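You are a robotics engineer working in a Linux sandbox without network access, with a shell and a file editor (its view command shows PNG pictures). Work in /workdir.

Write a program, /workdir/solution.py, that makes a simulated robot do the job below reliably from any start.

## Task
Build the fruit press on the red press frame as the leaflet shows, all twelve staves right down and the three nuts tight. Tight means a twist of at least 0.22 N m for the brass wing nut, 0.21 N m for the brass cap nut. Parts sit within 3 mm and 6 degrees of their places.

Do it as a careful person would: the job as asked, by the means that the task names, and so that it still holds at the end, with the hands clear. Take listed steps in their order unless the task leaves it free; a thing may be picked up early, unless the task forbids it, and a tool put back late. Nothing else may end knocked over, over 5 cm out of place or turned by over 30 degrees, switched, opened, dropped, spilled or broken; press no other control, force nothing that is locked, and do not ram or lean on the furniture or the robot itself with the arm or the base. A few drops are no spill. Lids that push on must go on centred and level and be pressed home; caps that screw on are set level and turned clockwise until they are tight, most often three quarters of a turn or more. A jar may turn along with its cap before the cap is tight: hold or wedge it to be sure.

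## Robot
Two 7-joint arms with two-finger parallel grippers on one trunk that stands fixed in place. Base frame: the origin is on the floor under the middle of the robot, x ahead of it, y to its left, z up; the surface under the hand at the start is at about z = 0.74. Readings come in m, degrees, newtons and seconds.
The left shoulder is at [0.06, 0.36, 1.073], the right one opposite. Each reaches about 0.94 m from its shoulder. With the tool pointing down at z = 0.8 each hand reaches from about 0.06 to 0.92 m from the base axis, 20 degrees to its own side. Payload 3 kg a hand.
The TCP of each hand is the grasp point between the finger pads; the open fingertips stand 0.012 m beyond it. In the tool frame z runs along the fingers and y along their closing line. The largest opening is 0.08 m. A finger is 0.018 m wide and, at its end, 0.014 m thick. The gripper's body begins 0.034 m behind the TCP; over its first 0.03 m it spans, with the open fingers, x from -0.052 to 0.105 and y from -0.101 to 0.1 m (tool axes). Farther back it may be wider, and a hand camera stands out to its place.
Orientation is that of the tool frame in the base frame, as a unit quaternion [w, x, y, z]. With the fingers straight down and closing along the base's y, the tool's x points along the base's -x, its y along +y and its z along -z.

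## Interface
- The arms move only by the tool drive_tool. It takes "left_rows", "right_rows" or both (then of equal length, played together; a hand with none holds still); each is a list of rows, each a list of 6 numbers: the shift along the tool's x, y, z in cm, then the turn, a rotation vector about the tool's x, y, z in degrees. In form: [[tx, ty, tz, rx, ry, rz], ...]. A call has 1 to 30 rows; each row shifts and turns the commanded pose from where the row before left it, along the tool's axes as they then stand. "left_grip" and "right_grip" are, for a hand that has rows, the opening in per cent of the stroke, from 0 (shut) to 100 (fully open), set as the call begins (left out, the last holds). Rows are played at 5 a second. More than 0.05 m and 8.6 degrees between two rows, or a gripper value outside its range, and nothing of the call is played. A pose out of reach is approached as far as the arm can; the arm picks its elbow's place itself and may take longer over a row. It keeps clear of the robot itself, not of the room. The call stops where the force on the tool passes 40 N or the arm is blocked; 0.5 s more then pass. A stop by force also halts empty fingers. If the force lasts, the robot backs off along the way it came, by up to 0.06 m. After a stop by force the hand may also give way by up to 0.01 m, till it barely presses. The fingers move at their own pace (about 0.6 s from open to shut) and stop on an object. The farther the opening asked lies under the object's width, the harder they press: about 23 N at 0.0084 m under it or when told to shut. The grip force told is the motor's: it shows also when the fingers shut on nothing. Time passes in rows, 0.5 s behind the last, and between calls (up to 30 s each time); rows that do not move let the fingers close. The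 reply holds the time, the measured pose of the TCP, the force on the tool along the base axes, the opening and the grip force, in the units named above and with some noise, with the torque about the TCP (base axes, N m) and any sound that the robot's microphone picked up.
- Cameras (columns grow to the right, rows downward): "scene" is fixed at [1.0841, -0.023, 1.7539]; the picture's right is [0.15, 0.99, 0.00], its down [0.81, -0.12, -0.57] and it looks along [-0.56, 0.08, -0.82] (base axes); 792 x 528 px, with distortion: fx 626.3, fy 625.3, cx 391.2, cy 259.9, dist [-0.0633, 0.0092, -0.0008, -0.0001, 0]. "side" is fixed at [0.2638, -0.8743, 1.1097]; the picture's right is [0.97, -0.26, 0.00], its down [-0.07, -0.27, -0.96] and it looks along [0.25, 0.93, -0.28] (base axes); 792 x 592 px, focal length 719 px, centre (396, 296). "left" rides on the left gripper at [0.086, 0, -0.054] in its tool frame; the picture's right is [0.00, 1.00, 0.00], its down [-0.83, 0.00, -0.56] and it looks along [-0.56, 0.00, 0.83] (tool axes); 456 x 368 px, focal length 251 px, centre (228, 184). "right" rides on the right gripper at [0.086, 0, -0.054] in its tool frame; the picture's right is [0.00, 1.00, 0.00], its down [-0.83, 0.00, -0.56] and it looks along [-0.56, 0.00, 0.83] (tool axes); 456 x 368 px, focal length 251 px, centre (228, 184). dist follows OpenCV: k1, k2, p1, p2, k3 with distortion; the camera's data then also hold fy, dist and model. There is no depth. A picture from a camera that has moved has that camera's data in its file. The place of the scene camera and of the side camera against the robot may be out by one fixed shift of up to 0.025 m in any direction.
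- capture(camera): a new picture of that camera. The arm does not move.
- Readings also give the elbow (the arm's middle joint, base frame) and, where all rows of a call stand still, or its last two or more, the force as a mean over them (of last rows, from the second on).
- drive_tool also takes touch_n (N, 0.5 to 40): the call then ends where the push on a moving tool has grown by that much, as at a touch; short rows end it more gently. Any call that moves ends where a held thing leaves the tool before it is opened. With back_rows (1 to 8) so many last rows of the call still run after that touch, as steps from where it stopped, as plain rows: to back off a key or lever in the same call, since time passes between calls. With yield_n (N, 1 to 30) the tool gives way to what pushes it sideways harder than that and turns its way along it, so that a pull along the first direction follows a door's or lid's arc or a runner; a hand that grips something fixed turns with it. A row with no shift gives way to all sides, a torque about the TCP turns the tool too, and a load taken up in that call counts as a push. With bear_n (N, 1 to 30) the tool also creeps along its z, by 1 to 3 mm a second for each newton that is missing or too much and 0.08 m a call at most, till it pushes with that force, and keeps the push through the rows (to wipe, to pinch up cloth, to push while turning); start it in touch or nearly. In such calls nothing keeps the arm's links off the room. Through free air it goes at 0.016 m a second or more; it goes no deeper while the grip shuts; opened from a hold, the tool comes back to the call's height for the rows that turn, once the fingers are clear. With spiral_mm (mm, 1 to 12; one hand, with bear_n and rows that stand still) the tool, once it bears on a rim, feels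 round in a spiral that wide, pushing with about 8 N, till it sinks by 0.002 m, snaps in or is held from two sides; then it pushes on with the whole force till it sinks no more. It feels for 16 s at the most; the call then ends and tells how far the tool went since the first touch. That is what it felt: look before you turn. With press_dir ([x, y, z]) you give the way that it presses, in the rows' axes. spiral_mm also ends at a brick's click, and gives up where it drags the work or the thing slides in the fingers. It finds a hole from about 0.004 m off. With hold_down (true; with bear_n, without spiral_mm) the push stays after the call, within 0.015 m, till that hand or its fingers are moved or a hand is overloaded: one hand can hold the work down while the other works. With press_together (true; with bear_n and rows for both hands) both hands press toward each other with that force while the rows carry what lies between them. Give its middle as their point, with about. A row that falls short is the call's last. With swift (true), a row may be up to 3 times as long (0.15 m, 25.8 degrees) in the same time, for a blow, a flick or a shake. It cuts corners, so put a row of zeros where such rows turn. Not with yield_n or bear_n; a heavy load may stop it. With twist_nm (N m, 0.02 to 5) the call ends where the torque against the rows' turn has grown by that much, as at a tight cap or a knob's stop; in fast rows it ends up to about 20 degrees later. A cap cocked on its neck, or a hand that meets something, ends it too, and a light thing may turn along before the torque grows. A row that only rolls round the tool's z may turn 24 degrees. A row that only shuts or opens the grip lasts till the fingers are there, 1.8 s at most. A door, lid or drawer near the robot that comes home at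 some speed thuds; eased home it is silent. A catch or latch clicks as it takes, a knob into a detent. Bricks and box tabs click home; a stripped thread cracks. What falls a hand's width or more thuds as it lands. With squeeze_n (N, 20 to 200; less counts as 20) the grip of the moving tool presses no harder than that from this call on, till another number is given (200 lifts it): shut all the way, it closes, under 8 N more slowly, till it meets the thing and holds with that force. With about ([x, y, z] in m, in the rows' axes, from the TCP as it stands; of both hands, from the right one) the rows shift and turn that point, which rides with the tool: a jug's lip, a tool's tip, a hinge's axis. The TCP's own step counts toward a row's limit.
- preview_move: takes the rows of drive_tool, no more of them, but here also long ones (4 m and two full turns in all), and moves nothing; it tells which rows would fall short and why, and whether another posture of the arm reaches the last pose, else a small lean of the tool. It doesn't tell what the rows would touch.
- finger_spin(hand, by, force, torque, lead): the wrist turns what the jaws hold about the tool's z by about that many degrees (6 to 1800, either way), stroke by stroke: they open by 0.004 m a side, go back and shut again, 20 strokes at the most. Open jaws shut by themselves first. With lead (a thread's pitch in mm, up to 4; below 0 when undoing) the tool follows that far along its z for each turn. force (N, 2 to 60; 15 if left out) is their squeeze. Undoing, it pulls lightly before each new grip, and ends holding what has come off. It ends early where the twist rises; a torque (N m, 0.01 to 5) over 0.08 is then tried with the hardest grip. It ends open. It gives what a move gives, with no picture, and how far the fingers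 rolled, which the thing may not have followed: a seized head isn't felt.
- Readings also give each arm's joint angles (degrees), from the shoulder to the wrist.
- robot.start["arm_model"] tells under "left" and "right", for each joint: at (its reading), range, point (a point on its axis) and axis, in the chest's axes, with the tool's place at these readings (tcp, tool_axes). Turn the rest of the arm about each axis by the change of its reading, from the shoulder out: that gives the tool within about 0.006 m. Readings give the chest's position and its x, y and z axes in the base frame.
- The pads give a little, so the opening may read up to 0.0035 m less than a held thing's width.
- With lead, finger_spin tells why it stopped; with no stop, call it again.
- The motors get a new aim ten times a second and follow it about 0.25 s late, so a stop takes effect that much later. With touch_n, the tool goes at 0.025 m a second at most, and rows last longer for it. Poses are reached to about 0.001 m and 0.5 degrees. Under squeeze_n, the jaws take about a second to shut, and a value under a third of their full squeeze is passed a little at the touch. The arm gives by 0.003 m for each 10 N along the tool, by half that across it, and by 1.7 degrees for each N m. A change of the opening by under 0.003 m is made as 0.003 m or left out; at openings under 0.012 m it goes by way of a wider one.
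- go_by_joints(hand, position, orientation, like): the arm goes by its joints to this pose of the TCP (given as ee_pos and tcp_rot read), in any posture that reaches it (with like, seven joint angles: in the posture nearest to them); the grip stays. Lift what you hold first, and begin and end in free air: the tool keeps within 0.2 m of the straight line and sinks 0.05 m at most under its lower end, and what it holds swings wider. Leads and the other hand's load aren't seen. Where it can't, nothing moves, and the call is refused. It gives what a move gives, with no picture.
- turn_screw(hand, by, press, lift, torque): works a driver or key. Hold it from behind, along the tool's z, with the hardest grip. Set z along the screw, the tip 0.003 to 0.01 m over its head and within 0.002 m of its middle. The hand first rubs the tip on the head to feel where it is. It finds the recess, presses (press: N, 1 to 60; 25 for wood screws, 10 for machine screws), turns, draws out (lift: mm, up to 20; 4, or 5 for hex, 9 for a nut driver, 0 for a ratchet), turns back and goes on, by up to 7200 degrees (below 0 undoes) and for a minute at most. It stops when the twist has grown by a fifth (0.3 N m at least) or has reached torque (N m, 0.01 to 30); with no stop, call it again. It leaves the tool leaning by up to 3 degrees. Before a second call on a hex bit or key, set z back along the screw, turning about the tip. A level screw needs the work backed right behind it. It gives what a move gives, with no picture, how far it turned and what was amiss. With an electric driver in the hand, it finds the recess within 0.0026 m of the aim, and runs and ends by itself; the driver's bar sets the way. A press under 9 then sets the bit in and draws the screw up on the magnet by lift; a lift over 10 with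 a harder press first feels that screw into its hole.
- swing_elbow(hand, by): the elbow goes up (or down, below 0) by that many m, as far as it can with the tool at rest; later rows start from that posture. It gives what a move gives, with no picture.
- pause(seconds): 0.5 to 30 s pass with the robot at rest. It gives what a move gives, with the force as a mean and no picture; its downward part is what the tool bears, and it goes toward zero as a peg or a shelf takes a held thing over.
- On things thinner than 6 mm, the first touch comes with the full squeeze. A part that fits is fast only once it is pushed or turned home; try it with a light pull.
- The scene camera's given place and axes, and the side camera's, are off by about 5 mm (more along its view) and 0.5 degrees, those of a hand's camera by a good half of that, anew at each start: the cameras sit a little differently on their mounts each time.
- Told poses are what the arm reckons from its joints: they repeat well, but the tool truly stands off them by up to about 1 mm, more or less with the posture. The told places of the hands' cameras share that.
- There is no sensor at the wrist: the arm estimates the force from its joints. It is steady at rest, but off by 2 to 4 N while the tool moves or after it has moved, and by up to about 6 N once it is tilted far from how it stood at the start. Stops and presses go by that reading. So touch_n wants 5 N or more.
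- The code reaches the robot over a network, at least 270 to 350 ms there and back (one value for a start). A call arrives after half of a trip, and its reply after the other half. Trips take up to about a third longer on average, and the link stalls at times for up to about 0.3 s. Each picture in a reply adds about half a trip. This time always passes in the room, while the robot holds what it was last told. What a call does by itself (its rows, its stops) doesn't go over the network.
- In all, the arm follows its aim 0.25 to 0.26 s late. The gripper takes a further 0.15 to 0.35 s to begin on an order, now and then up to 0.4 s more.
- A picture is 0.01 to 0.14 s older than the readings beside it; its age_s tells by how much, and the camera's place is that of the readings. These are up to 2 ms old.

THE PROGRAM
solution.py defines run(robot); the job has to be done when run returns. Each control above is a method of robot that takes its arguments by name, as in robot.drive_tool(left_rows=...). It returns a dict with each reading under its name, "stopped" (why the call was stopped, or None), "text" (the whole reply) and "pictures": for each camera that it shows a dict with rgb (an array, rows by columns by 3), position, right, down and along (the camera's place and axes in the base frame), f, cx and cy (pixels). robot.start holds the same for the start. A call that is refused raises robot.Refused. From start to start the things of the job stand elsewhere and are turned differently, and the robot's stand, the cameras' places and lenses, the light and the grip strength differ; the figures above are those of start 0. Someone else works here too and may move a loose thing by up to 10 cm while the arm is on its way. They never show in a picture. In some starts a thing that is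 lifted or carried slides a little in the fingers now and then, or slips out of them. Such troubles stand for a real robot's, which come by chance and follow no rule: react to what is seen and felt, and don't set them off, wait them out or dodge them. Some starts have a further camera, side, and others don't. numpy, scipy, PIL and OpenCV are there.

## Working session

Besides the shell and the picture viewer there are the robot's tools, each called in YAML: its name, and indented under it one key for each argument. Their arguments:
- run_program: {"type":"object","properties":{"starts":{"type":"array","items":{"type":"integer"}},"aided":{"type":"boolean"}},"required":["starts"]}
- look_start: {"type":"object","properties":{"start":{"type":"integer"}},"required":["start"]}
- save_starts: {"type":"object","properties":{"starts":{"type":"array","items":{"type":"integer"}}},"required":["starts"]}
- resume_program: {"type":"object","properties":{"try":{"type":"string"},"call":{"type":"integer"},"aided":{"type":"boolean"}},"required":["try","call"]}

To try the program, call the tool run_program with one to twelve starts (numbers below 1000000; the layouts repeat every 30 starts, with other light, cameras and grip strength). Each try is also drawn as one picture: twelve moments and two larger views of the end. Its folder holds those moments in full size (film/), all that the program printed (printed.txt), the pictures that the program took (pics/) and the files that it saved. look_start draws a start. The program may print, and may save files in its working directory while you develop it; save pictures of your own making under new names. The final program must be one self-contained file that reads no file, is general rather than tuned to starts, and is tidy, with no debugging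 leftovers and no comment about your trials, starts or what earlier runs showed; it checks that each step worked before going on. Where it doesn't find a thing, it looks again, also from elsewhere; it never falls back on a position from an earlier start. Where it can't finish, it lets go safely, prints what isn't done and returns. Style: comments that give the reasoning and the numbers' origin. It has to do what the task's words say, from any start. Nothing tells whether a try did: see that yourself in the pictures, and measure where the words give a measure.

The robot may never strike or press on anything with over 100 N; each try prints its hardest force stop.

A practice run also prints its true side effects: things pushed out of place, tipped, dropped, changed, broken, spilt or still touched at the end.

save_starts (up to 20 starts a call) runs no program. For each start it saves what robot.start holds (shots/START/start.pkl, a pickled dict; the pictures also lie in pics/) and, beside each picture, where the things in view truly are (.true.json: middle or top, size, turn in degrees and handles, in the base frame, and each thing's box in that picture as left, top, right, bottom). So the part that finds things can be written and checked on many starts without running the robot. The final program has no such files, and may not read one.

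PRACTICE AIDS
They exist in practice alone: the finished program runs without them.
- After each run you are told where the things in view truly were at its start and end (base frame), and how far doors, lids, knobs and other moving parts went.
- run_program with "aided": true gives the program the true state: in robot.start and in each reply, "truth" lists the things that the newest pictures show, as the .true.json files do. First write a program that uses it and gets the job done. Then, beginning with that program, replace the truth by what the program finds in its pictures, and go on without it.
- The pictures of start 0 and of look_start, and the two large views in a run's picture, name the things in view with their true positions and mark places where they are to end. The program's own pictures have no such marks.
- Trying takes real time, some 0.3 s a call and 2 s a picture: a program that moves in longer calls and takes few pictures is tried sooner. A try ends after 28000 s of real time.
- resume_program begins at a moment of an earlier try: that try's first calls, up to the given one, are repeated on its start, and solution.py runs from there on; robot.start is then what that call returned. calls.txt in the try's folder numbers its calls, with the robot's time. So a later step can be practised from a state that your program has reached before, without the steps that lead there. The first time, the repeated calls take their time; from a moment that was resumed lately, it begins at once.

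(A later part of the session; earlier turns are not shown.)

```bash
cd /workdir; cat src/d_arm.py
```

```text
# --------------------------------------------------------------------------
# The arms.
# --------------------------------------------------------------------------

FINGERS_DOWN = turn(Y * 180)
# The hand camera's place on the tool by the data sheet; calibration corrects it.
NOMINAL_MOUNT = from_axes(Y, (-0.8268, 0, -0.5625), (-0.5625, 0, 0.8268), (0.086, 0, -0.054))
STROKE = 0.08
STILL = [0.0] * 6
REACH = 0.77    # from the shoulder, level, with the fingers down and room to rise
TOUCH = 10      # N: the force reading wanders by up to 4 N while the arm moves


class Trouble(Exception):
    """A step did not work out."""


class Stuck(Trouble):
    """There is no way to go on with a part as things stand."""


def hand_pose(position, yaw=0.0, pitch=0.0):
    """Fingers down. At yaw 0 the camera is on the robot's side of them; a
    pitch below 0 raises it until, at -34, it looks straight down."""
    return shift(*position) @ turn(Z * yaw) @ turn(Y * -pitch) @ FINGERS_DOWN


def lifted(pose, height):
    return shift(z=height) @ pose


def between(start, end, step, degrees=8.0, extra_turns=0):
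    """Poses along a straight line, start left out. The turn is split into a
    lean and a roll about the tool's z, so the roll can go the long way round."""
    change = inv(start) @ end
    axis = np.cross(Z, change[:3, 2])
    lean = unit(axis) * tilt_of(change) if norm(axis) > 1e-9 else np.zeros(3)
    roll = yaw_of(turn(-lean) @ change) + 360 * extra_turns
    travel = place_of(end) - place_of(start)
    count = max(1, int(np.ceil(max(norm(travel) / step, np.hypot(norm(lean), roll) / degrees))))
    return [shift(*(travel * share)) @ start @ turn(lean * share) @ turn(Z * roll * share)
            for share in np.arange(1, count + 1) / count]


class Arm:
    def __init__(self, robot, side):
        self.robot, self.side = robot, side
        self.sign = 1 if side == "left" else -1
        model = robot.start["arm_model"][side]
        chest = from_axes(*robot.start["chest axes"], robot.start["chest position"])
        self.zero = np.array(model["at"])
        self.limits = np.array(model["range"])
        self.pivots = apply(chest, model["point"])
        self.axes = np.array(model["axis"]) @ chest[:3, :3].T
        self.axes /= np.linalg.norm(self.axes, axis=1, keepdims=True)
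        self.zero_pose = chest @ from_axes(*model["tool_axes"], model["tcp"])
        self.roll_sign = np.sign(self.axes[6] @ self.zero_pose[:3, 2])
        self.skin = hand_skin(self.sign)
        self.mount = NOMINAL_MOUNT
        self.load = None            # the Thing in the fingers
        self.hold = np.eye(4)       # its pose in the tool's frame
        self.held_gap = 0.0         # the opening with which it was taken
        self.read(robot.start)

    def read(self, reply):
        w, x, y, z = reply[self.side + "_tcp_rot"]
        self.pose = shift(*reply[self.side + "_ee_pos"])
        self.pose[:3, :3] = Rotation.from_quat([x, y, z, w]).as_matrix()
        self.joints = np.array(reply[self.side + "_joint angles"])
        self.gap = reply[self.side + "_finger_gap"]
        self.force = np.array(reply[self.side + "_force"])
        self.torque = np.array(reply[self.side + "_ft_torque"])
        self.stopped = reply["stopped"]
        self.reply = reply
        if self.load:
            self.load.pose = self.pose @ self.hold

    # ---- kinematics, to foresee reach, joint ends and the links' whereabouts

    def forward(self, joints):
        """The tool's pose and each joint's point and axis."""
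        turns = Rotation.from_rotvec(self.axes * (joints - self.zero)[:, None], degrees=True)
        rotation, origin = np.eye(3), np.zeros(3)
        pivots, axes = np.zeros((7, 3)), np.zeros((7, 3))
        for k, matrix in enumerate(turns.as_matrix()):
            pivots[k], axes[k] = rotation @ self.pivots[k] + origin, rotation @ self.axes[k]
            rotation = rotation @ matrix
            origin = pivots[k] - rotation @ self.pivots[k]
        moved = shift(*origin)
        moved[:3, :3] = rotation
        return moved @ self.zero_pose, pivots, axes

    def solve(self, goal, joints, rounds=6, tidy=0.0):
        """Joint angles near the given ones that reach goal, or None. With
        tidy the elbow is also drawn toward the upright plane of the arm."""
        for _ in range(rounds):
            pose, pivots, axes = self.forward(joints)
            error = np.r_[place_of(goal) - place_of(pose), 0.3 * np.radians(rotvec_of(goal @ inv(pose)))]
            if norm(error) < 0.0005 and tidy * abs(joints[2]) < 0.5:
                break
            jacobian = np.vstack([np.cross(axes, place_of(pose) - pivots).T, 0.3 * axes.T])
            inverse = jacobian.T @ np.linalg.inv(jacobian @ jacobian.T + 1e-4 * np.eye(6))
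            wish = -tidy * joints * (np.arange(7) == 2)
            step = np.degrees(inverse @ error) + wish - inverse @ jacobian @ wish
            joints = joints + step * min(1.0, 25.0 / max(np.abs(step).max(), 1e-9))
        return joints if norm(error) < 0.002 else None

    def stretch(self, place):
        return norm((place - self.pivots[0])[:2])

    def slack(self, joints):
        """Degrees to the nearest joint end. An all but straight elbow counts as one."""
        if joints is None:
            return -1.0
        return float(min((joints - self.limits[:, 0]).min(), (self.limits[:, 1] - joints).min() + 2,
                         joints[3] - 36.0))

    def natural(self, pose):
        """The elbow-up joint angles for a pose, the wrist's roll nearest its
        middle; None if there are none with 6 degrees to spare."""
        out = place_of(pose) - self.pivots[0]
        guess = np.array([-self.sign * np.degrees(np.arctan2(out[1], out[0])), 15, 0, 120, 0, 50, 0.0])
        start = self.forward(guess)[0]
        for waypoint in between(start, pose, 0.15, 30.0):
            guess = self.solve(waypoint, guess, 8, 0.5)
            if guess is None:
                return None
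        middle = self.limits[6].mean()
        guess[6] = middle + wrap(guess[6] - middle)
        return guess if self.slack(guess) > 6.0 else None

    def balls(self, pose, joints, gap, loaded=True):
        """Hand, fingers, wrist, forearm and load as points with radii."""
        _, pivots, axes = self.forward(joints)
        wrist, elbow = pivots[5], pivots[3]
        # The forearm holds the wrist from the left, with a dome on that side.
        left, back = np.sign(self.axes[5, 1]) * axes[5], unit(elbow - wrist)
        links = [(apply(pose, Z * -0.2), 48), (apply(pose, Z * -0.25), 48), ((apply(pose, Z * -0.21) + wrist) / 2, 52),
                 (wrist - 0.01 * left, 56), (wrist + 0.035 * left, 61), (wrist + 0.072 * left, 54),
                 (wrist + 0.08 * left + 0.08 * back, 50), (wrist + 0.06 * left + 0.15 * back, 55),
                 (wrist + 0.02 * left + 0.23 * back, 72), (elbow, 80)]
        links, radii = map(np.array, zip(*links))
        skin = [self.skin, finger_skin(round(gap, 3))]
        if self.load and loaded:
            skin.append(apply(self.hold, shape_skin(self.load.shape)))
        skin = apply(pose, np.vstack(skin))
        return np.vstack([skin, links]), np.r_[np.zeros(len(skin)), radii * MM]

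    # ---- motion

    def order(self, control, **options):
        """One call of the robot. Fingers that have all but shut have lost their load."""
        try:
            self.read(getattr(self.robot, control)(**options))
        except self.robot.Refused as refusal:
            raise Trouble(f"a move was refused: {refusal}") from refusal
        if self.load and self.gap < self.held_gap / 3:
            lost, self.load = self.load, None
            lost.state = "lost"
            raise Trouble(f"the {lost.kind} slipped out of the {self.side} hand")

    def drive(self, rows, opening=None, **options):
        """Plays rows, 30 to a call; tells whether they ran to their end."""
        if opening is not None:
            options[self.side + "_grip"] = float(np.clip(100 * opening / STROKE, 0, 100))
        options = {name: value for name, value in options.items() if value is not None}
        for first in range(0, len(rows), 30):
            options[self.side + "_rows"] = [[float(value) for value in row] for row in rows[first:first + 30]]
            self.order("drive_tool", **options)
            if self.stopped:
                return False
        return True

    def raise_elbow(self):
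        """The arm picks its elbow's place itself, and that drifts from move to move. This brings
        back the natural posture, which the plans count on. A swing keeps the tool at rest but
        ends up to 50 mm short; going by the joints is exact, and safe for so short a way."""
        natural = self.natural(self.pose)

        def astray():
            return 0.0 if natural is None else norm(self.forward(natural)[1][3] - self.forward(self.joints)[1][3])

        if astray() > 0.07:
            self.order("swing_elbow", hand=self.side, by=0.3)
        if 0.025 < astray() < 0.08:
            self.order("go_by_joints", hand=self.side, position=self.reply[self.side + "_ee_pos"],
                       orientation=self.reply[self.side + "_tcp_rot"], like=natural.tolist())

    def follow(self, poses, opening=None, rest=2, **options):
        """Moves through poses, then rests: the arm is 0.25 s behind its aim."""
        steps = [inv(a) @ b for a, b in zip([self.pose] + poses, poses)]
        rows = [[*(place_of(step) * 100), *rotvec_of(step)] for step in steps]
        return self.drive(rows + [STILL] * rest, opening, **options)

    def slide(self, vector, step=0.01, opening=None, rest=2, **options):
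        """Shifts the commanded pose by a vector of the base frame."""
        count = max(1, int(np.ceil(norm(vector) / step)))
        row = [*(self.pose[:3, :3].T @ vector * 100 / count), 0, 0, 0]
        return self.drive([row] * count + [STILL] * rest, opening, **options)

    def roll_room(self, way=1):
        """How far the wrist can still roll clockwise, seen from above (or, with -1, back)."""
        return abs(self.limits[6, int(way * self.roll_sign > 0)] - self.joints[6]) - 14.0

    def roll(self, degrees, step=20.0, rest=2, **options):
        """Rolls about the fingers' axis, and tells how far it really went."""
        count = max(1, int(np.ceil(abs(degrees) / step)))
        pose, wrist = self.pose, self.joints[6]
        self.drive([[0, 0, 0, 0, 0, degrees / count]] * count + [STILL] * rest, **options)
        rough = self.roll_sign * (self.joints[6] - wrist)
        return rough + wrap(yaw_of(inv(pose) @ self.pose) - rough)

    def set_grip(self, opening, **options):
        """The fingers need up to 0.75 s to start and 0.6 s to travel."""
        self.drive([STILL] * 5, opening, **options)

    def viewpoint(self, target, distance, yaw, pitch):
        """The hand's pose with target in the middle of its picture. The yaw counts from the arm's own side."""
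        pose = hand_pose((0, 0, 0), self.sign * yaw, pitch)
        return shift(*(target - apply(pose @ self.mount, Z * distance))) @ pose

    def look(self):
        picture = self.robot.capture(camera=self.side)["pictures"][self.side]
        return View(picture, self)
```

```bash
cd /workdir; cat src/e_bench.py
```

```text
# --------------------------------------------------------------------------
# The bench: what stands where, and how a hand gets about among it.
# --------------------------------------------------------------------------

TABLE = 0.74
# The turn after which a part is the same, and the parts that are the same either way up.
SYMMETRY = {"cage": 180, "stave": 180, "head": 180, "collar": 0.01, "wing nut": 180, "handle": 90, "cap nut": 36}
REVERSIBLE = ("stave", "collar", "handle")
# Large parts first: once known, they can't be taken for small ones.
LOOSE_PARTS = ("head", "cage", "handle", "cap nut", "wing nut", "wing nut", "collar", "collar")


class Bench:
    def __init__(self, robot):
        self.robot = robot
        self.arms = [Arm(robot, "left"), Arm(robot, "right")]
        self.things = [Thing("pedestal", shift(0.06, arm.sign * 0.36, 1.073), "fixed") for arm in self.arms]
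        self.frame = None
        self.table = TABLE
        self.active = None

    def others(self, *left_out):
        """The things whose places are known, but for these."""
        return [thing for thing in self.things if thing not in left_out and thing.state != "lost"]

    def all_of(self, kind, state=None):
        return [thing for thing in self.things if thing.kind == kind and state in (None, thing.state)]

    def arm_at(self, place):
        """The arm on whose side a place lies."""
        return self.arms[int(place[1] < 0)]

    # ---- getting about

    def route(self, arm, goal, gap):
        """Poses up and across to over goal, or None. The way across is the lowest
        one that stays 15 mm off everything, which covers the arm's lag. A long
        way also clears the tallest loose part, wherever that may stand by now."""
        target = arm.natural(goal)
        if target is None:
            return None
        things, step = self.others(arm.load), 0.03 if arm.load else 0.042
        lowest = min(arm.pose[2, 3], goal[2, 3])
        if norm((place_of(goal) - place_of(arm.pose))[:2]) > 0.12:
            hanging = arm.pose[2, 3] - arm.balls(arm.pose, arm.joints, gap)[0][:, 2].min()
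            lowest = max(lowest, self.table + SPINDLE_TOP * MM + 0.015 + hanging)
        for height in lowest + np.arange(0.0, 0.4, 0.02):
            up, over = (lifted(pose, max(0.0, height - pose[2, 3])) for pose in (arm.pose, goal))
            start = joints = arm.solve(up, arm.joints, 12)
            for pose in between(up, over, 0.1, 20.0):
                joints = None if joints is None else arm.solve(pose, joints, 8)
            if joints is None:
                continue
            # Of the ways round, take the one that the wrist's last joint has room for.
            turns, joints = round(arm.roll_sign * (target[6] - joints[6]) / 360), start
            for pose in between(up, over, 0.02, 8.0, turns):
                joints = arm.solve(pose, joints)
                if arm.slack(joints) < 0 or clearance(*arm.balls(pose, joints, gap), things, 0.015) < 0.015:
                    break
            else:
                # A row at rest at the corner keeps the lagging arm from cutting it.
                rise = between(arm.pose, up, step) + [up] if height > arm.pose[2, 3] + MM else []
                return rise + between(up, over, step, 8.0, turns)
        return None

    def travel(self, arm, goal, opening=None):
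        """Takes a hand through free air to goal; the other one makes room first."""
        if self.active is not arm:
            self.park(self.arms[arm is self.arms[0]])
            self.active = arm
        self.fly(arm, goal, opening)

    def fly(self, arm, goal, opening=None):
        def leg(poses):
            if not arm.follow(poses, opening):
                raise Trouble(f"the {arm.side} hand was stopped on its way: {arm.stopped}")
            miss = inv(poses[-1]) @ arm.pose
            if norm(place_of(miss)) > 0.008 or norm(rotvec_of(miss)) > 3.0:
                raise Trouble(f"the {arm.side} hand fell short of its goal")

        across = self.route(arm, goal, max(arm.gap, opening or 0.0))
        if across is None:
            raise Trouble(f"the {arm.side} hand has no free way")
        leg(across)
        arm.raise_elbow()
        if arm.pose[2, 3] > goal[2, 3] + 2 * MM:
            leg(between(arm.pose, goal, 0.025))

    def park(self, arm):
        rest = hand_pose((0.42, arm.sign * 0.58, self.table + 0.41))
        if norm(place_of(rest) - place_of(arm.pose)) > 0.02:
            self.fly(arm, rest)

    # ---- looking

    def look_at(self, arm, target, distance, yaw, pitch):
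        """A picture with target in its middle, or None if the hand can't get there."""
        pose = arm.viewpoint(target, distance, yaw, pitch)
        joints = arm.natural(pose)
        if joints is None:
            return None
        points, radii = arm.balls(pose, joints, STROKE)
        if (min(clearance(points, radii, self.others()), (points[:, 2] - radii).min() - self.table) < 0.02
                or self.route(arm, pose, STROKE) is None):
            return None
        self.travel(arm, pose, STROKE)
        return arm.look()

    def look_closely(self, thing):
        """Up to four pictures of a thing, from different sides where little hides it."""
        distance, others, points = 0.2 + 2 * thing.radius, self.others(thing), thing.skin
        near, stances, views = self.arm_at(thing.middle), [], []
        for arm, yaw, pitch, further in itertools.product(self.arms, range(-180, 180, 30), (-25, 0, 20), (0, 0.1)):
            eye = place_of(arm.viewpoint(thing.middle, distance + further, yaw, pitch) @ arm.mount)
            hidden = np.any([other.shape.hides(apply(inv(other.pose), points), apply(inv(other.pose), eye))
                             for other in others], axis=0)
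            stances.append((hidden.mean() + 0.4 * (arm is not near) + 2 * further + abs(yaw + 45) / 900 + abs(pitch) / 200,
                            unit(eye - thing.middle), (arm, thing.middle, distance + further, yaw, pitch)))
        sides = []
        for price, side, stance in sorted(stances, key=lambda item: item[0]):
            if len(views) < 4 and price < 1.1 and all(side @ other < 0.8 for other in sides):
                view = self.look_at(*stance)
                views, sides = views + [view] * bool(view), sides + [side] * bool(view)
        return views

    def look_round(self, arm):
        """Pictures of the arm's own side of the table, then of the frame from round
        about: seen from several sides, it shows how the camera sits on the hand."""
        views = [self.look_at(arm, apply(self.frame.pose, (x, arm.sign * y, 0.02)), *stance)
                 for x, y, *stance in ((0, 0.4, 0.45, 0, -25), (-0.05, 0, 0.42, 0, -25),
                                       (0, 0, 0.42, -45, 0), (0, 0, 0.42, -100, -5))]
        return [view for view in views if view]

    def survey(self):
        """Finds the frame, calibrates both hand cameras on it and finds all parts."""
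        self.things, self.frame, views = self.all_of("pedestal"), None, []
        for arm in self.arms:
            views += [self.first_look(arm), *self.look_round(arm)]
        self.calibrate(views)
        middle = place_of(self.frame.pose)
        for leaflet in find("leaflet", views, self.others(), middle + 0.3 * X, 0.25, 1):
            if leaflet.convincing:
                self.things.append(Thing("leaflet", leaflet.pose, "fixed"))
        for kind in LOOSE_PARTS:
            found = find(kind, views, self.others(), middle, 0.75, 1 if kind in ("head", "cage") else 3)
            say('survey', kind, [(np.round((thing.middle - middle)[:2] / MM), round(float(thing.rating), 2)) for thing in found], found and found[0].upright)  #DEV
            self.things.append(Thing(kind, self.frame.pose, "lost"))
            if found and found[0].convincing:
                self.adopt(self.things[-1], found[0])
        for thing in self.things:
            if thing.state == "lost":
                self.search(thing, views)

    def first_look(self, arm):
        for y in (0.1, -0.1, 0.3):
            view = self.look_at(arm, np.array([0.5, arm.sign * y, TABLE]), 0.52, 0, -25)
            if view is None or calibrate_on_pads(view) < 0.55:
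                continue
            if self.frame is None:
                found = find("frame", [view], self.things, np.array([0.55, 0, TABLE]), 0.45, 1)
                if not found or found[0].edges < 0.55:
                    continue
                self.add_frame(found[0].pose, view)
            return view
        raise Trouble("the press frame was not found")

    def add_frame(self, pose, view):
        """The frame looks much the same from behind; the racks, which stand nearer
        to its spout's end, tell its front."""
        def racks(frame):
            return [Thing("rack", frame @ at_mm(RACK_X, side * RACK_Y), "fixed") for side in (1, -1)]

        def rating(frame):
            return sum(sighting("rack", rack.pose, [view], [Thing("frame", frame)]).rating for rack in racks(frame))

        self.frame = Thing("frame", max(pose, pose @ turn(Z * 180), key=rating), "fixed")
        say('front', round(rating(self.frame.pose), 2), round(rating(self.frame.pose @ turn(Z * 180)), 2), round(yaw_of(self.frame.pose)))  #DEV
        self.things.append(self.frame)
        for rack in racks(self.frame.pose):
            self.things += [rack, *(Thing("stave", rack.pose @ at_mm((k - 2.5) * RACK_PITCH, 0, RACK_FLOOR))
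                                    for k in range(6))]

    def calibrate(self, views):
        """One fit of both mounts and of the frame with its racks. Each picture may
        also be off by itself, as the told poses are."""
        rig = [thing for thing in self.things if thing.kind in ("frame", "rack", "stave")]
        for reaches in ((5, 3), (3, 2, 1.5)):
            mounts, frame = [arm.mount for arm in self.arms], self.frame.pose

            def mount(x, view):
                k = self.arms.index(view.arm)
                return mounts[k] @ nudge(x[6 * k:6 * k + 6])

            def move(x):
                return frame @ nudge([*x[12:15], 0, 0, x[15]]) @ inv(frame)

            def seen(x, k, thing):
                camera = at_mm(*x[16 + 3 * k:19 + 3 * k]) @ views[k].tool @ mount(x, views[k])
                return inv(camera) @ move(x) @ thing.pose

            sights = [(view, thing.shape, functools.partial(seen, k=k, thing=thing), view.blockers(self.others(thing)))
                      for k, view in enumerate(views) for thing in rig if thing.kind != "stave"]
            sights += [(view, pad_shape(view.gap), lambda x, view=view: inv(mount(x, view)), [])
                       for view in {view.arm: view for view in views[::-1]}.values()]
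            fit = Fit(sights, [2, 2, 2, 0.5, 0.5, 0.5] * 2 + [5, 5, 3, 1] + [0.4] * 3 * len(views), reaches)
            for view in {view.arm: view for view in views}.values():
                view.arm.mount = mount(fit.x, view)
            for thing in rig:
                thing.pose = move(fit.x) @ thing.pose
        self.table = self.frame.pose[2, 3]
        say('calibrated', place_of(self.frame.pose) / MM, round(yaw_of(self.frame.pose), 2), round(fit.match, 2), len(views))  #DEV
        if fit.match < 0.55:
            raise Trouble("the cameras could not be calibrated on the frame")

    def adopt(self, thing, seen):
        """Takes a sighting's pose for a thing's. Of the poses that look the
        same, it keeps the one that is right way up and nearest the old one."""
        upend = thing.kind in REVERSIBLE and seen.pose[:3, 2] @ (Z + 0.3 * thing.pose[:3, 2]) < 0
        pose = seen.upended() if upend else seen.pose
        yaw = yaw_of(inv(thing.pose) @ pose)
        thing.pose, thing.state = pose @ turn(Z * (wrap(yaw, SYMMETRY[thing.kind]) - yaw)), "loose"
        if thing.on_its_side:       # the fingers level its wings as they shut
            thing.pose = thing.pose @ turn(Z * -np.degrees(np.arctan2(*thing.pose[2, :2])))

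    def spot(self, thing, views, reach):
        """Updates a loose thing's pose if the pictures show it where it was, or on
        the table within reach of that; tells whether they do."""
        others = self.others(thing)
        seen = [recognise(thing, views, others)]
        # A poor match may be only a part of the thing, or a nut that lies otherwise.
        if reach and (seen[0].rating < 0.65 or thing.kind == "wing nut"):
            seen += find(thing.kind, views, others, np.array([*thing.middle[:2], self.table]), reach, 2)
        best = max(seen, key=lambda candidate: candidate.rating)
        say('spot', thing.kind, [f'{c.edges:.2f}/{c.colour:.2f}' for c in seen], mmdeg(inv(thing.pose) @ best.pose))  #DEV
        if best.convincing:
            self.adopt(thing, best)
        return best.convincing

    def guess(self, kind, views, others, place, reach):
        """The best sighting of a part within reach of a place. One that rests on the
        table in a usual way is preferred, as the fit then had less freedom."""
        place = np.array([*place[:2], self.table])
        anyhow = locate(kind, views, [*others, Thing("surround", self.frame.pose)], place, reach)
        return max([anyhow, *find(kind, views, others, place, reach, 2)],
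                   key=lambda seen: seen.rating - 0.03 * (seen is anyhow))

    def search(self, thing, views=()):
        """Finds a thing that is not where it was, however it lies: in the pictures at
        hand, round its last place, all over the table, then low in under the tray."""
        thing.state, last, middle = "lost", np.array([*thing.middle[:2], self.table]), place_of(self.frame.pose)
        if views and self.follow_up(thing, views, middle, 0.8):
            return
        high, low = ((0.42, 0, -25), (0.45, -50, 0), (0.42, -110, -15)), ((0.38, 0, 25), (0.38, -60, 25), (0.38, -120, 25))
        rounds = [(last, high)] + [(middle + (x, y, 0), high) for y in (0.15, 0.5, -0.15, -0.5) for x in (-0.12, 0.18)]
        rounds += [(middle + (0, y, 0), low) for y in (0.02, -0.02) if thing.kind not in ("cage", "head")]
        for place, stances in rounds:
            arm = self.arms[int(place[1] < middle[1])] if stances is low else self.arm_at(place)
            views = [view for stance in stances if (view := self.look_at(arm, place, *stance))]
            if views and self.follow_up(thing, views, place, 0.35):
                return
        raise Stuck(f"the {thing.kind} was not found")

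    def follow_up(self, thing, views, place, reach):
        """Looks closely at the best few sightings of a lost thing, till one proves right."""
        others, wrong = self.others(thing), []
        for _ in range(3):
            rough = self.guess(thing.kind, views, others + wrong, place, reach)
            say('guess', thing.kind, (rough.middle - place_of(self.frame.pose)) / MM, f'tilt {tilt_of(rough.pose):.0f} {rough.edges:.2f}/{rough.colour:.2f}')  #DEV
            if rough.rating < 0.33 or rough.colour < 0.2:
                break
            self.adopt(thing, rough)
            try:
                close = self.look_closely(thing) + best_views(thing, views, others)[:1]
            finally:
                thing.state = "lost"
            seen = max(self.guess(thing.kind, close, others, rough.middle, 0.04 + thing.radius),
                       sighting(thing.kind, rough.pose, best_views(rough, close, others), others, FREE),
                       key=lambda candidate: candidate.rating)
            say('close', len(close), (seen.middle - place_of(self.frame.pose)) / MM, f'tilt {tilt_of(seen.pose):.0f} {seen.edges:.2f}/{seen.colour:.2f}')  #DEV
            if seen.convincing and seen.colour > 0.3:
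                self.adopt(thing, seen)
                return True
            wrong.append(rough)
        return False

    def review(self):
        """Checks where all loose things are, as one may have fallen or been knocked or moved."""
        views = [view for arm in self.arms for view in self.look_round(arm)]
        for thing in self.things:
            if (thing.state == "loose" and sum(view.share(thing, self.others(thing)) for view in views) > 0.6
                    and not self.spot(thing, views, 0)):
                thing.state = "lost"
        for thing in sorted(self.things, key=lambda thing: -thing.radius):
            if thing.state == "lost":
                with contextlib.suppress(Stuck):
                    self.search(thing, views)
```

```bash
cd /workdir; cat src/f_grips.py
```

```text
# --------------------------------------------------------------------------
# Where each part belongs, and the ways to hold it.
# --------------------------------------------------------------------------

HOVER = 0.05    # from this far back, the hand's camera has a grip's place in its middle


@dataclasses.dataclass
class Grip:
    """A way to hold a part: the tool's pose in the part's frame, the part's
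    width there, the opening to come with, and a price (0 for the best way)."""
    pose: np.ndarray
    width: float
    opening: float
    price: float = 0.0
    slant: bool = False     # the hand comes in along its fingers, not from above
    rough: bool = False     # the part may turn as the fingers shut
    out: np.ndarray = None  # the shift that frees the part, if it can't leave as the hand came

    def back(self, tool):
        return -tool[:3, 2] if self.slant or abs(tool[2, 1]) > 0.1 else Z

    def fits(self, gap):
        """The pads give by up to 3.5 mm."""
        return gap > 1.5 * MM if self.rough else -4 * MM < gap - self.width < 2 * MM


def grips_from_above(x, z, yaws, width, opening, about=0.0, price=0.0, lean=0.0):
    """Grips at (x, 0, z) mm of a part, turned by about round its z. At yaw 0 the
    fingers close along y; a lean above 0 is away from the camera."""
    return [Grip(turn(Z * about) @ hand_pose((x * MM, 0, z * MM), yaw, -lean), width * MM, opening * MM, price)
            for yaw in yaws]


def finger_drop(lean):
    """How far (mm) the fingers' lowest corner is under the TCP."""
    return FINGERTIP * np.cos(np.radians(lean)) + 9 * abs(np.sin(np.radians(lean)))


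@dataclasses.dataclass
class Part:
    """A kind of part: its seats on the frame, the turn after which it sits the same,
    how far (mm) over its seat it first meets something, and its grips when upright."""
    seats: list
    period: int
    entry: float
    grips: list


def on_posts(z):
    return [at_mm(0, side * POST_Y, z) for side in (1, -1)]


HEAD_SEAT = POST_SHOULDER - BAR_FOOT
PARTS = {
    # Held across the double wall of the top hoop, at one of the slots.
    "cage": Part([at_mm(z=TRAY_FLOOR) @ turn(Z * 90)], 180, PIN_TOP - TRAY_FLOOR,
                 [grip for k in range(12)
                  for grip in grips_from_above(SLOT_RADIUS, CAGE_TOP - 8, (90, -90), 15, 36, 15 + 30 * k)]),
    "stave": Part([turn(Z * (15 + 30 * k)) @ at_mm(SLOT_RADIUS, 0, TRAY_FLOOR) for k in range(12)], 180, CAGE_TOP,
                  [grip for lean in (0, 20, -20) for grip in grips_from_above(
                      0, STAVE_LENGTH - 9, (90, -90), 10, 26, price=abs(lean) / 30, lean=lean)]),
    # By the spindle's square, best closing along the bar: the camera then sees both holes.
    "head": Part([at_mm(z=HEAD_SEAT) @ turn(Z * 90)], 180, POST_TOP - POST_SHOULDER,
                 grips_from_above(0, SQUARE_FOOT + FINGERTIP, (90, -90), 10, 34)
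                 + grips_from_above(0, SQUARE_FOOT + FINGERTIP, (0, 180), 10, 34, price=1.0)),
    # The small parts are held with the fingertips just over whatever they rest on.
    "collar": Part(on_posts(HEAD_SEAT + BAR_TOP), 15, POST_TOP - HEAD_SEAT - BAR_TOP,
                   grips_from_above(0, FINGERTIP + 1, range(0, 360, 15), 24, 36)),
    "wing nut": Part(on_posts(HEAD_SEAT + BAR_TOP + COLLAR_TOP), 30, POST_TOP - HEAD_SEAT - BAR_TOP - COLLAR_TOP,
                     grips_from_above(0, FINGERTIP + 2, (0, 180), 17, 30)),
    # Across the hub's corners, between the arms; close to the robot the hand has to lean.
    "handle": Part([at_mm(z=HEAD_SEAT + SQUARE_FOOT)], 90, SPINDLE_TOP - SQUARE_FOOT,
                   [grip for lean in (0, 15, -15) for grip in grips_from_above(
                       0, finger_drop(lean) + 1, (45, 135, 225, 315), 39.6, 56, price=abs(lean) / 30, lean=lean)]),
    "cap nut": Part([at_mm(z=HEAD_SEAT + SQUARE_FOOT + HANDLE_TOP)], 36, SPINDLE_TOP - SQUARE_FOOT - HANDLE_TOP,
                    grips_from_above(0, CAP_TOP - 3, range(0, 360, 36), 27.5, 42)),
}
SMALL = ("collar", "wing nut", "cap nut")


def grip_on_wing_tips(lean, camera):
    """For a wing nut on its side, whose y is up. The hand leans toward the nut's
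    top, with its camera on that side (1) or on the other one (-1). The fingers'
    lowest corner all but touches the table, and the tips come as far inside both
    of its edges as that allows."""
    cos, sin = np.cos(np.radians(lean)), np.sin(np.radians(lean))
    along, under = -(cos * Y + sin * Z), cos * Z - sin * Y
    inside = (HUB_RADIUS - 0.3) / (cos + sin)
    place = WING_TIP_Z * Z - (FINGERTIP - inside) * along - (9 - inside) * under
    return Grip(from_axes(camera * under, np.cross(along, camera * under), along, place * MM), 0.0412, 0.054)


# At the table the hand can lean 20 degrees toward its camera and 48 away from it.
# Swung from one to the other, it raises a lying wing nut by 68 degrees. Let go on
# its foot's rim, the nut drops the last 22 by itself: it would tip back from 42.
RAISING_GRIPS = [grip_on_wing_tips(20, 1), grip_on_wing_tips(48, -1)]

# Where a large part can be pinched when it has fallen: the place, the line along which the
# fingers shut, and the width. A rod is given by its own line instead, and pinched across it.
FLATS = {"stave": [(Z * z, line, width) for z in (12, 35, 60, 85, 108) for line, width in ((X, 10), (Y, 26))],
         "cage": [(point + Z * z, unit(point), 15) for point in ring(SLOT_RADIUS, 0, 12, 15) for z in (7, 79)]}
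RODS = {"handle": [(line * far + Z * 6, line, 12.4) for line in (X, -X, Y, -Y) for far in (30, 45)],
        "head": [(Z * z, Z, 14) for z in (95, 112)]}


def pinches(thing):
    """Grips on a large part as it lies, at any lean that keeps the hand off the part. The
    place is in the pads' middle, or else 4 mm from the fingers' lowest corner."""
    matrix, grips = thing.pose[:3, :3], []
    places = [(point, matrix @ line, width) for point, line, width in FLATS.get(thing.kind, [])]
    places += [(point, np.cross(matrix @ line, Z), width) for point, line, width in RODS.get(thing.kind, [])]
    for (point, line, width), side, lean, shallow in itertools.product(
            places, (1, -1), (0, 20, -20, 36, -36, 44, -44, 50, -50, 56, -56), (False, True)):
        if norm(line) < 0.2 or abs(line[2]) > 0.7:
            continue
        line = side * unit(line)
        down = unit(line[2] * line - Z)
        sink = at_mm(z=4 - finger_drop(lean)) @ turn(Y * lean) if shallow else turn(Y * lean) @ at_mm(z=-3)
        tool = from_axes(np.cross(line, down), line, down, apply(thing.pose, point * MM)) @ sink
        opening = (width + 16) * MM
        hand = apply(tool, np.vstack([hand_skin(1), finger_skin(round(opening, 3))]))
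        if clearance(hand, 0.0, [thing], 3 * MM) > 2 * MM:
            price = 0.2 + 0.15 * shallow + abs(lean) / 300 + abs(line[2]) / 2
            grips.append(Grip(inv(thing.pose) @ tool, width * MM, opening, price, True))
    return grips


@functools.lru_cache(maxsize=8)
def rough_grips(kind, up):
    """Every other way, aslant or by the pads' corners, to get hold of a small part whose
    own direction up points upward: those where the pads meet its widest spot squarely."""
    rest = np.eye(4)
    rest[:3, :3] = Rotation.align_vectors([Z], [up])[0].as_matrix()
    outline = apply(rest, np.vstack([SHAPES[kind].points, SHAPES[kind].corners()]))
    under = np.r_[(outline.min(axis=0) + outline.max(axis=0))[:2] / 2, outline[:, 2].min()]
    rest, outline, grips = shift(*-under) @ rest, outline - under, []
    for yaw, lean, rise, ahead in itertools.product(range(0, 360, 10), (0, -10, 10, -20, 20, 34, 48), (1, 5, 12),
                                                    (0, -4, 4, -8, 8, -12, 12, -17, 17)):
        tool = turn(Z * yaw) @ hand_pose((ahead * MM, 0, (finger_drop(lean) + rise) * MM), 0, -lean)
        x, y, z = apply(inv(tool), outline).T / MM
        depth = np.minimum(8.7 - np.abs(x), np.minimum(11.0 - z, z + 5.5))      # inside the pads' outline
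        near = depth > -3
        if not near.any():
            continue
        ends = [near & (y > y[near].max() - 0.25), near & (y < y[near].min() + 0.25)]
        margin, width = min(depth[end].max() for end in ends), np.ptp(y[near])
        skew = max(max(values[a].min() - values[b].max() for a, b in (ends, ends[::-1])) for values in (x, z))
        if margin > 1.2 and skew < 0.25 * width and width > 3:
            pose = inv(rest) @ tool @ at_mm(y=(y.min() + y.max()) / 2)
            price = float(0.3 + 0.8 * ramp(margin, 4, 1) + abs(lean) / 200 + ramp(skew, 0, 0.5 * width))
            grips += [Grip(pose, width * MM, (np.ptp(y) + 6) * MM, price + 0.1 * slant, slant, True)
                      for slant in ((False, True) if lean > 10 else (False,))]
    return grips


def fingertips_on(thing):
    """The ways to bring the shut fingers' tips to 2 mm over a part's top, or anywhere along a stave."""
    skin, grips = thing.skin, []
    points = apply(thing.pose, np.outer((8, 34, 60, 86, 112), Z * MM)) if thing.kind == "stave" else [thing.middle]
    for point, yaw, lean in itertools.product(points, range(0, 360, 30), (0, 20, -20, 34, 48)):
        apart = np.linalg.norm((skin - point)[:, :2], axis=1)
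        top = skin[apart < apart.min() + 0.012, 2].max()
        tool = hand_pose((*point[:2], top + (finger_drop(lean) + 2) * MM), yaw, -lean)
        grips.append(Grip(inv(thing.pose) @ tool, 0.0, 0.0, abs(lean) / 200 + 3 * norm(point - thing.middle), lean > 20))
    return grips


def all_grips(thing):
    """Every way to get hold of a part as it lies."""
    grips = RAISING_GRIPS if thing.on_its_side else PARTS[thing.kind].grips
    return grips + (rough_grips(thing.kind, tuple(np.round(thing.pose[2, :3], 2))) if thing.kind in SMALL else pinches(thing))


@functools.cache
def hand_drops():
    """For each lean of the hand: the lean, the way up in the tool's frame, and how high the TCP
    has to be so that the fingers clear the table by 1 mm and the rest of the hand by 4."""
    leans = np.arange(-54, 55, 2)
    ups = np.array([hand_pose(Z, 0, -lean)[2, :3] for lean in leans])
    return leans, ups, np.maximum((finger_drop(leans) + 1) * MM, 4 * MM - (hand_skin(1) @ ups.T).min(axis=0))


def landing(kind, hold):
    """How a part in the hand is best put on the table at the origin: the price of what then
    remains to be done (0 once it will stand, 1 for each further swing), and its pose.
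    A stave stands only if it is plumb; the other parts right themselves from 22 degrees."""
    leans, ups, drops = hand_drops()
    heights = apply(hold, shape_skin(SHAPES[kind])) @ ups.T
    aloft = np.maximum(0, drops + heights.min(axis=0))
    tilts = np.degrees(np.arccos(np.clip(ups @ hold[:3, 2], -1, 1)))
    tilts = np.minimum(tilts, 180 - tilts) if kind in REVERSIBLE else tilts
    prices = np.where(tilts < (3 if kind == "stave" else 23), tilts / (130 if kind in SMALL else 30),
                      0.8 + (tilts > 115) + np.abs(tilts - 90) / 150 + np.ptp(heights, axis=0) / 0.3 * (kind == "cage"))
    best = np.argmin(prices + np.abs(leans) / 110 * (prices < 0.8) + np.abs(leans) / 300 * (prices >= 0.8)
                     + aloft / 0.01 + 9 * (aloft > 0.005))
    pose = hand_pose(Z, 0, -leans[best]) @ hold
    if tilts[best] < 3:
        up = np.sign(pose[2, 2]) * pose[:3, 2]
        pose = turn(np.degrees(np.cross(up, Z))) @ pose
    put = Thing(kind, pose)
    return prices[best] + aloft[best] / 0.01, shift(*-put.middle[:2], aloft[best] - put.skin[:, 2].min()) @ pose
```

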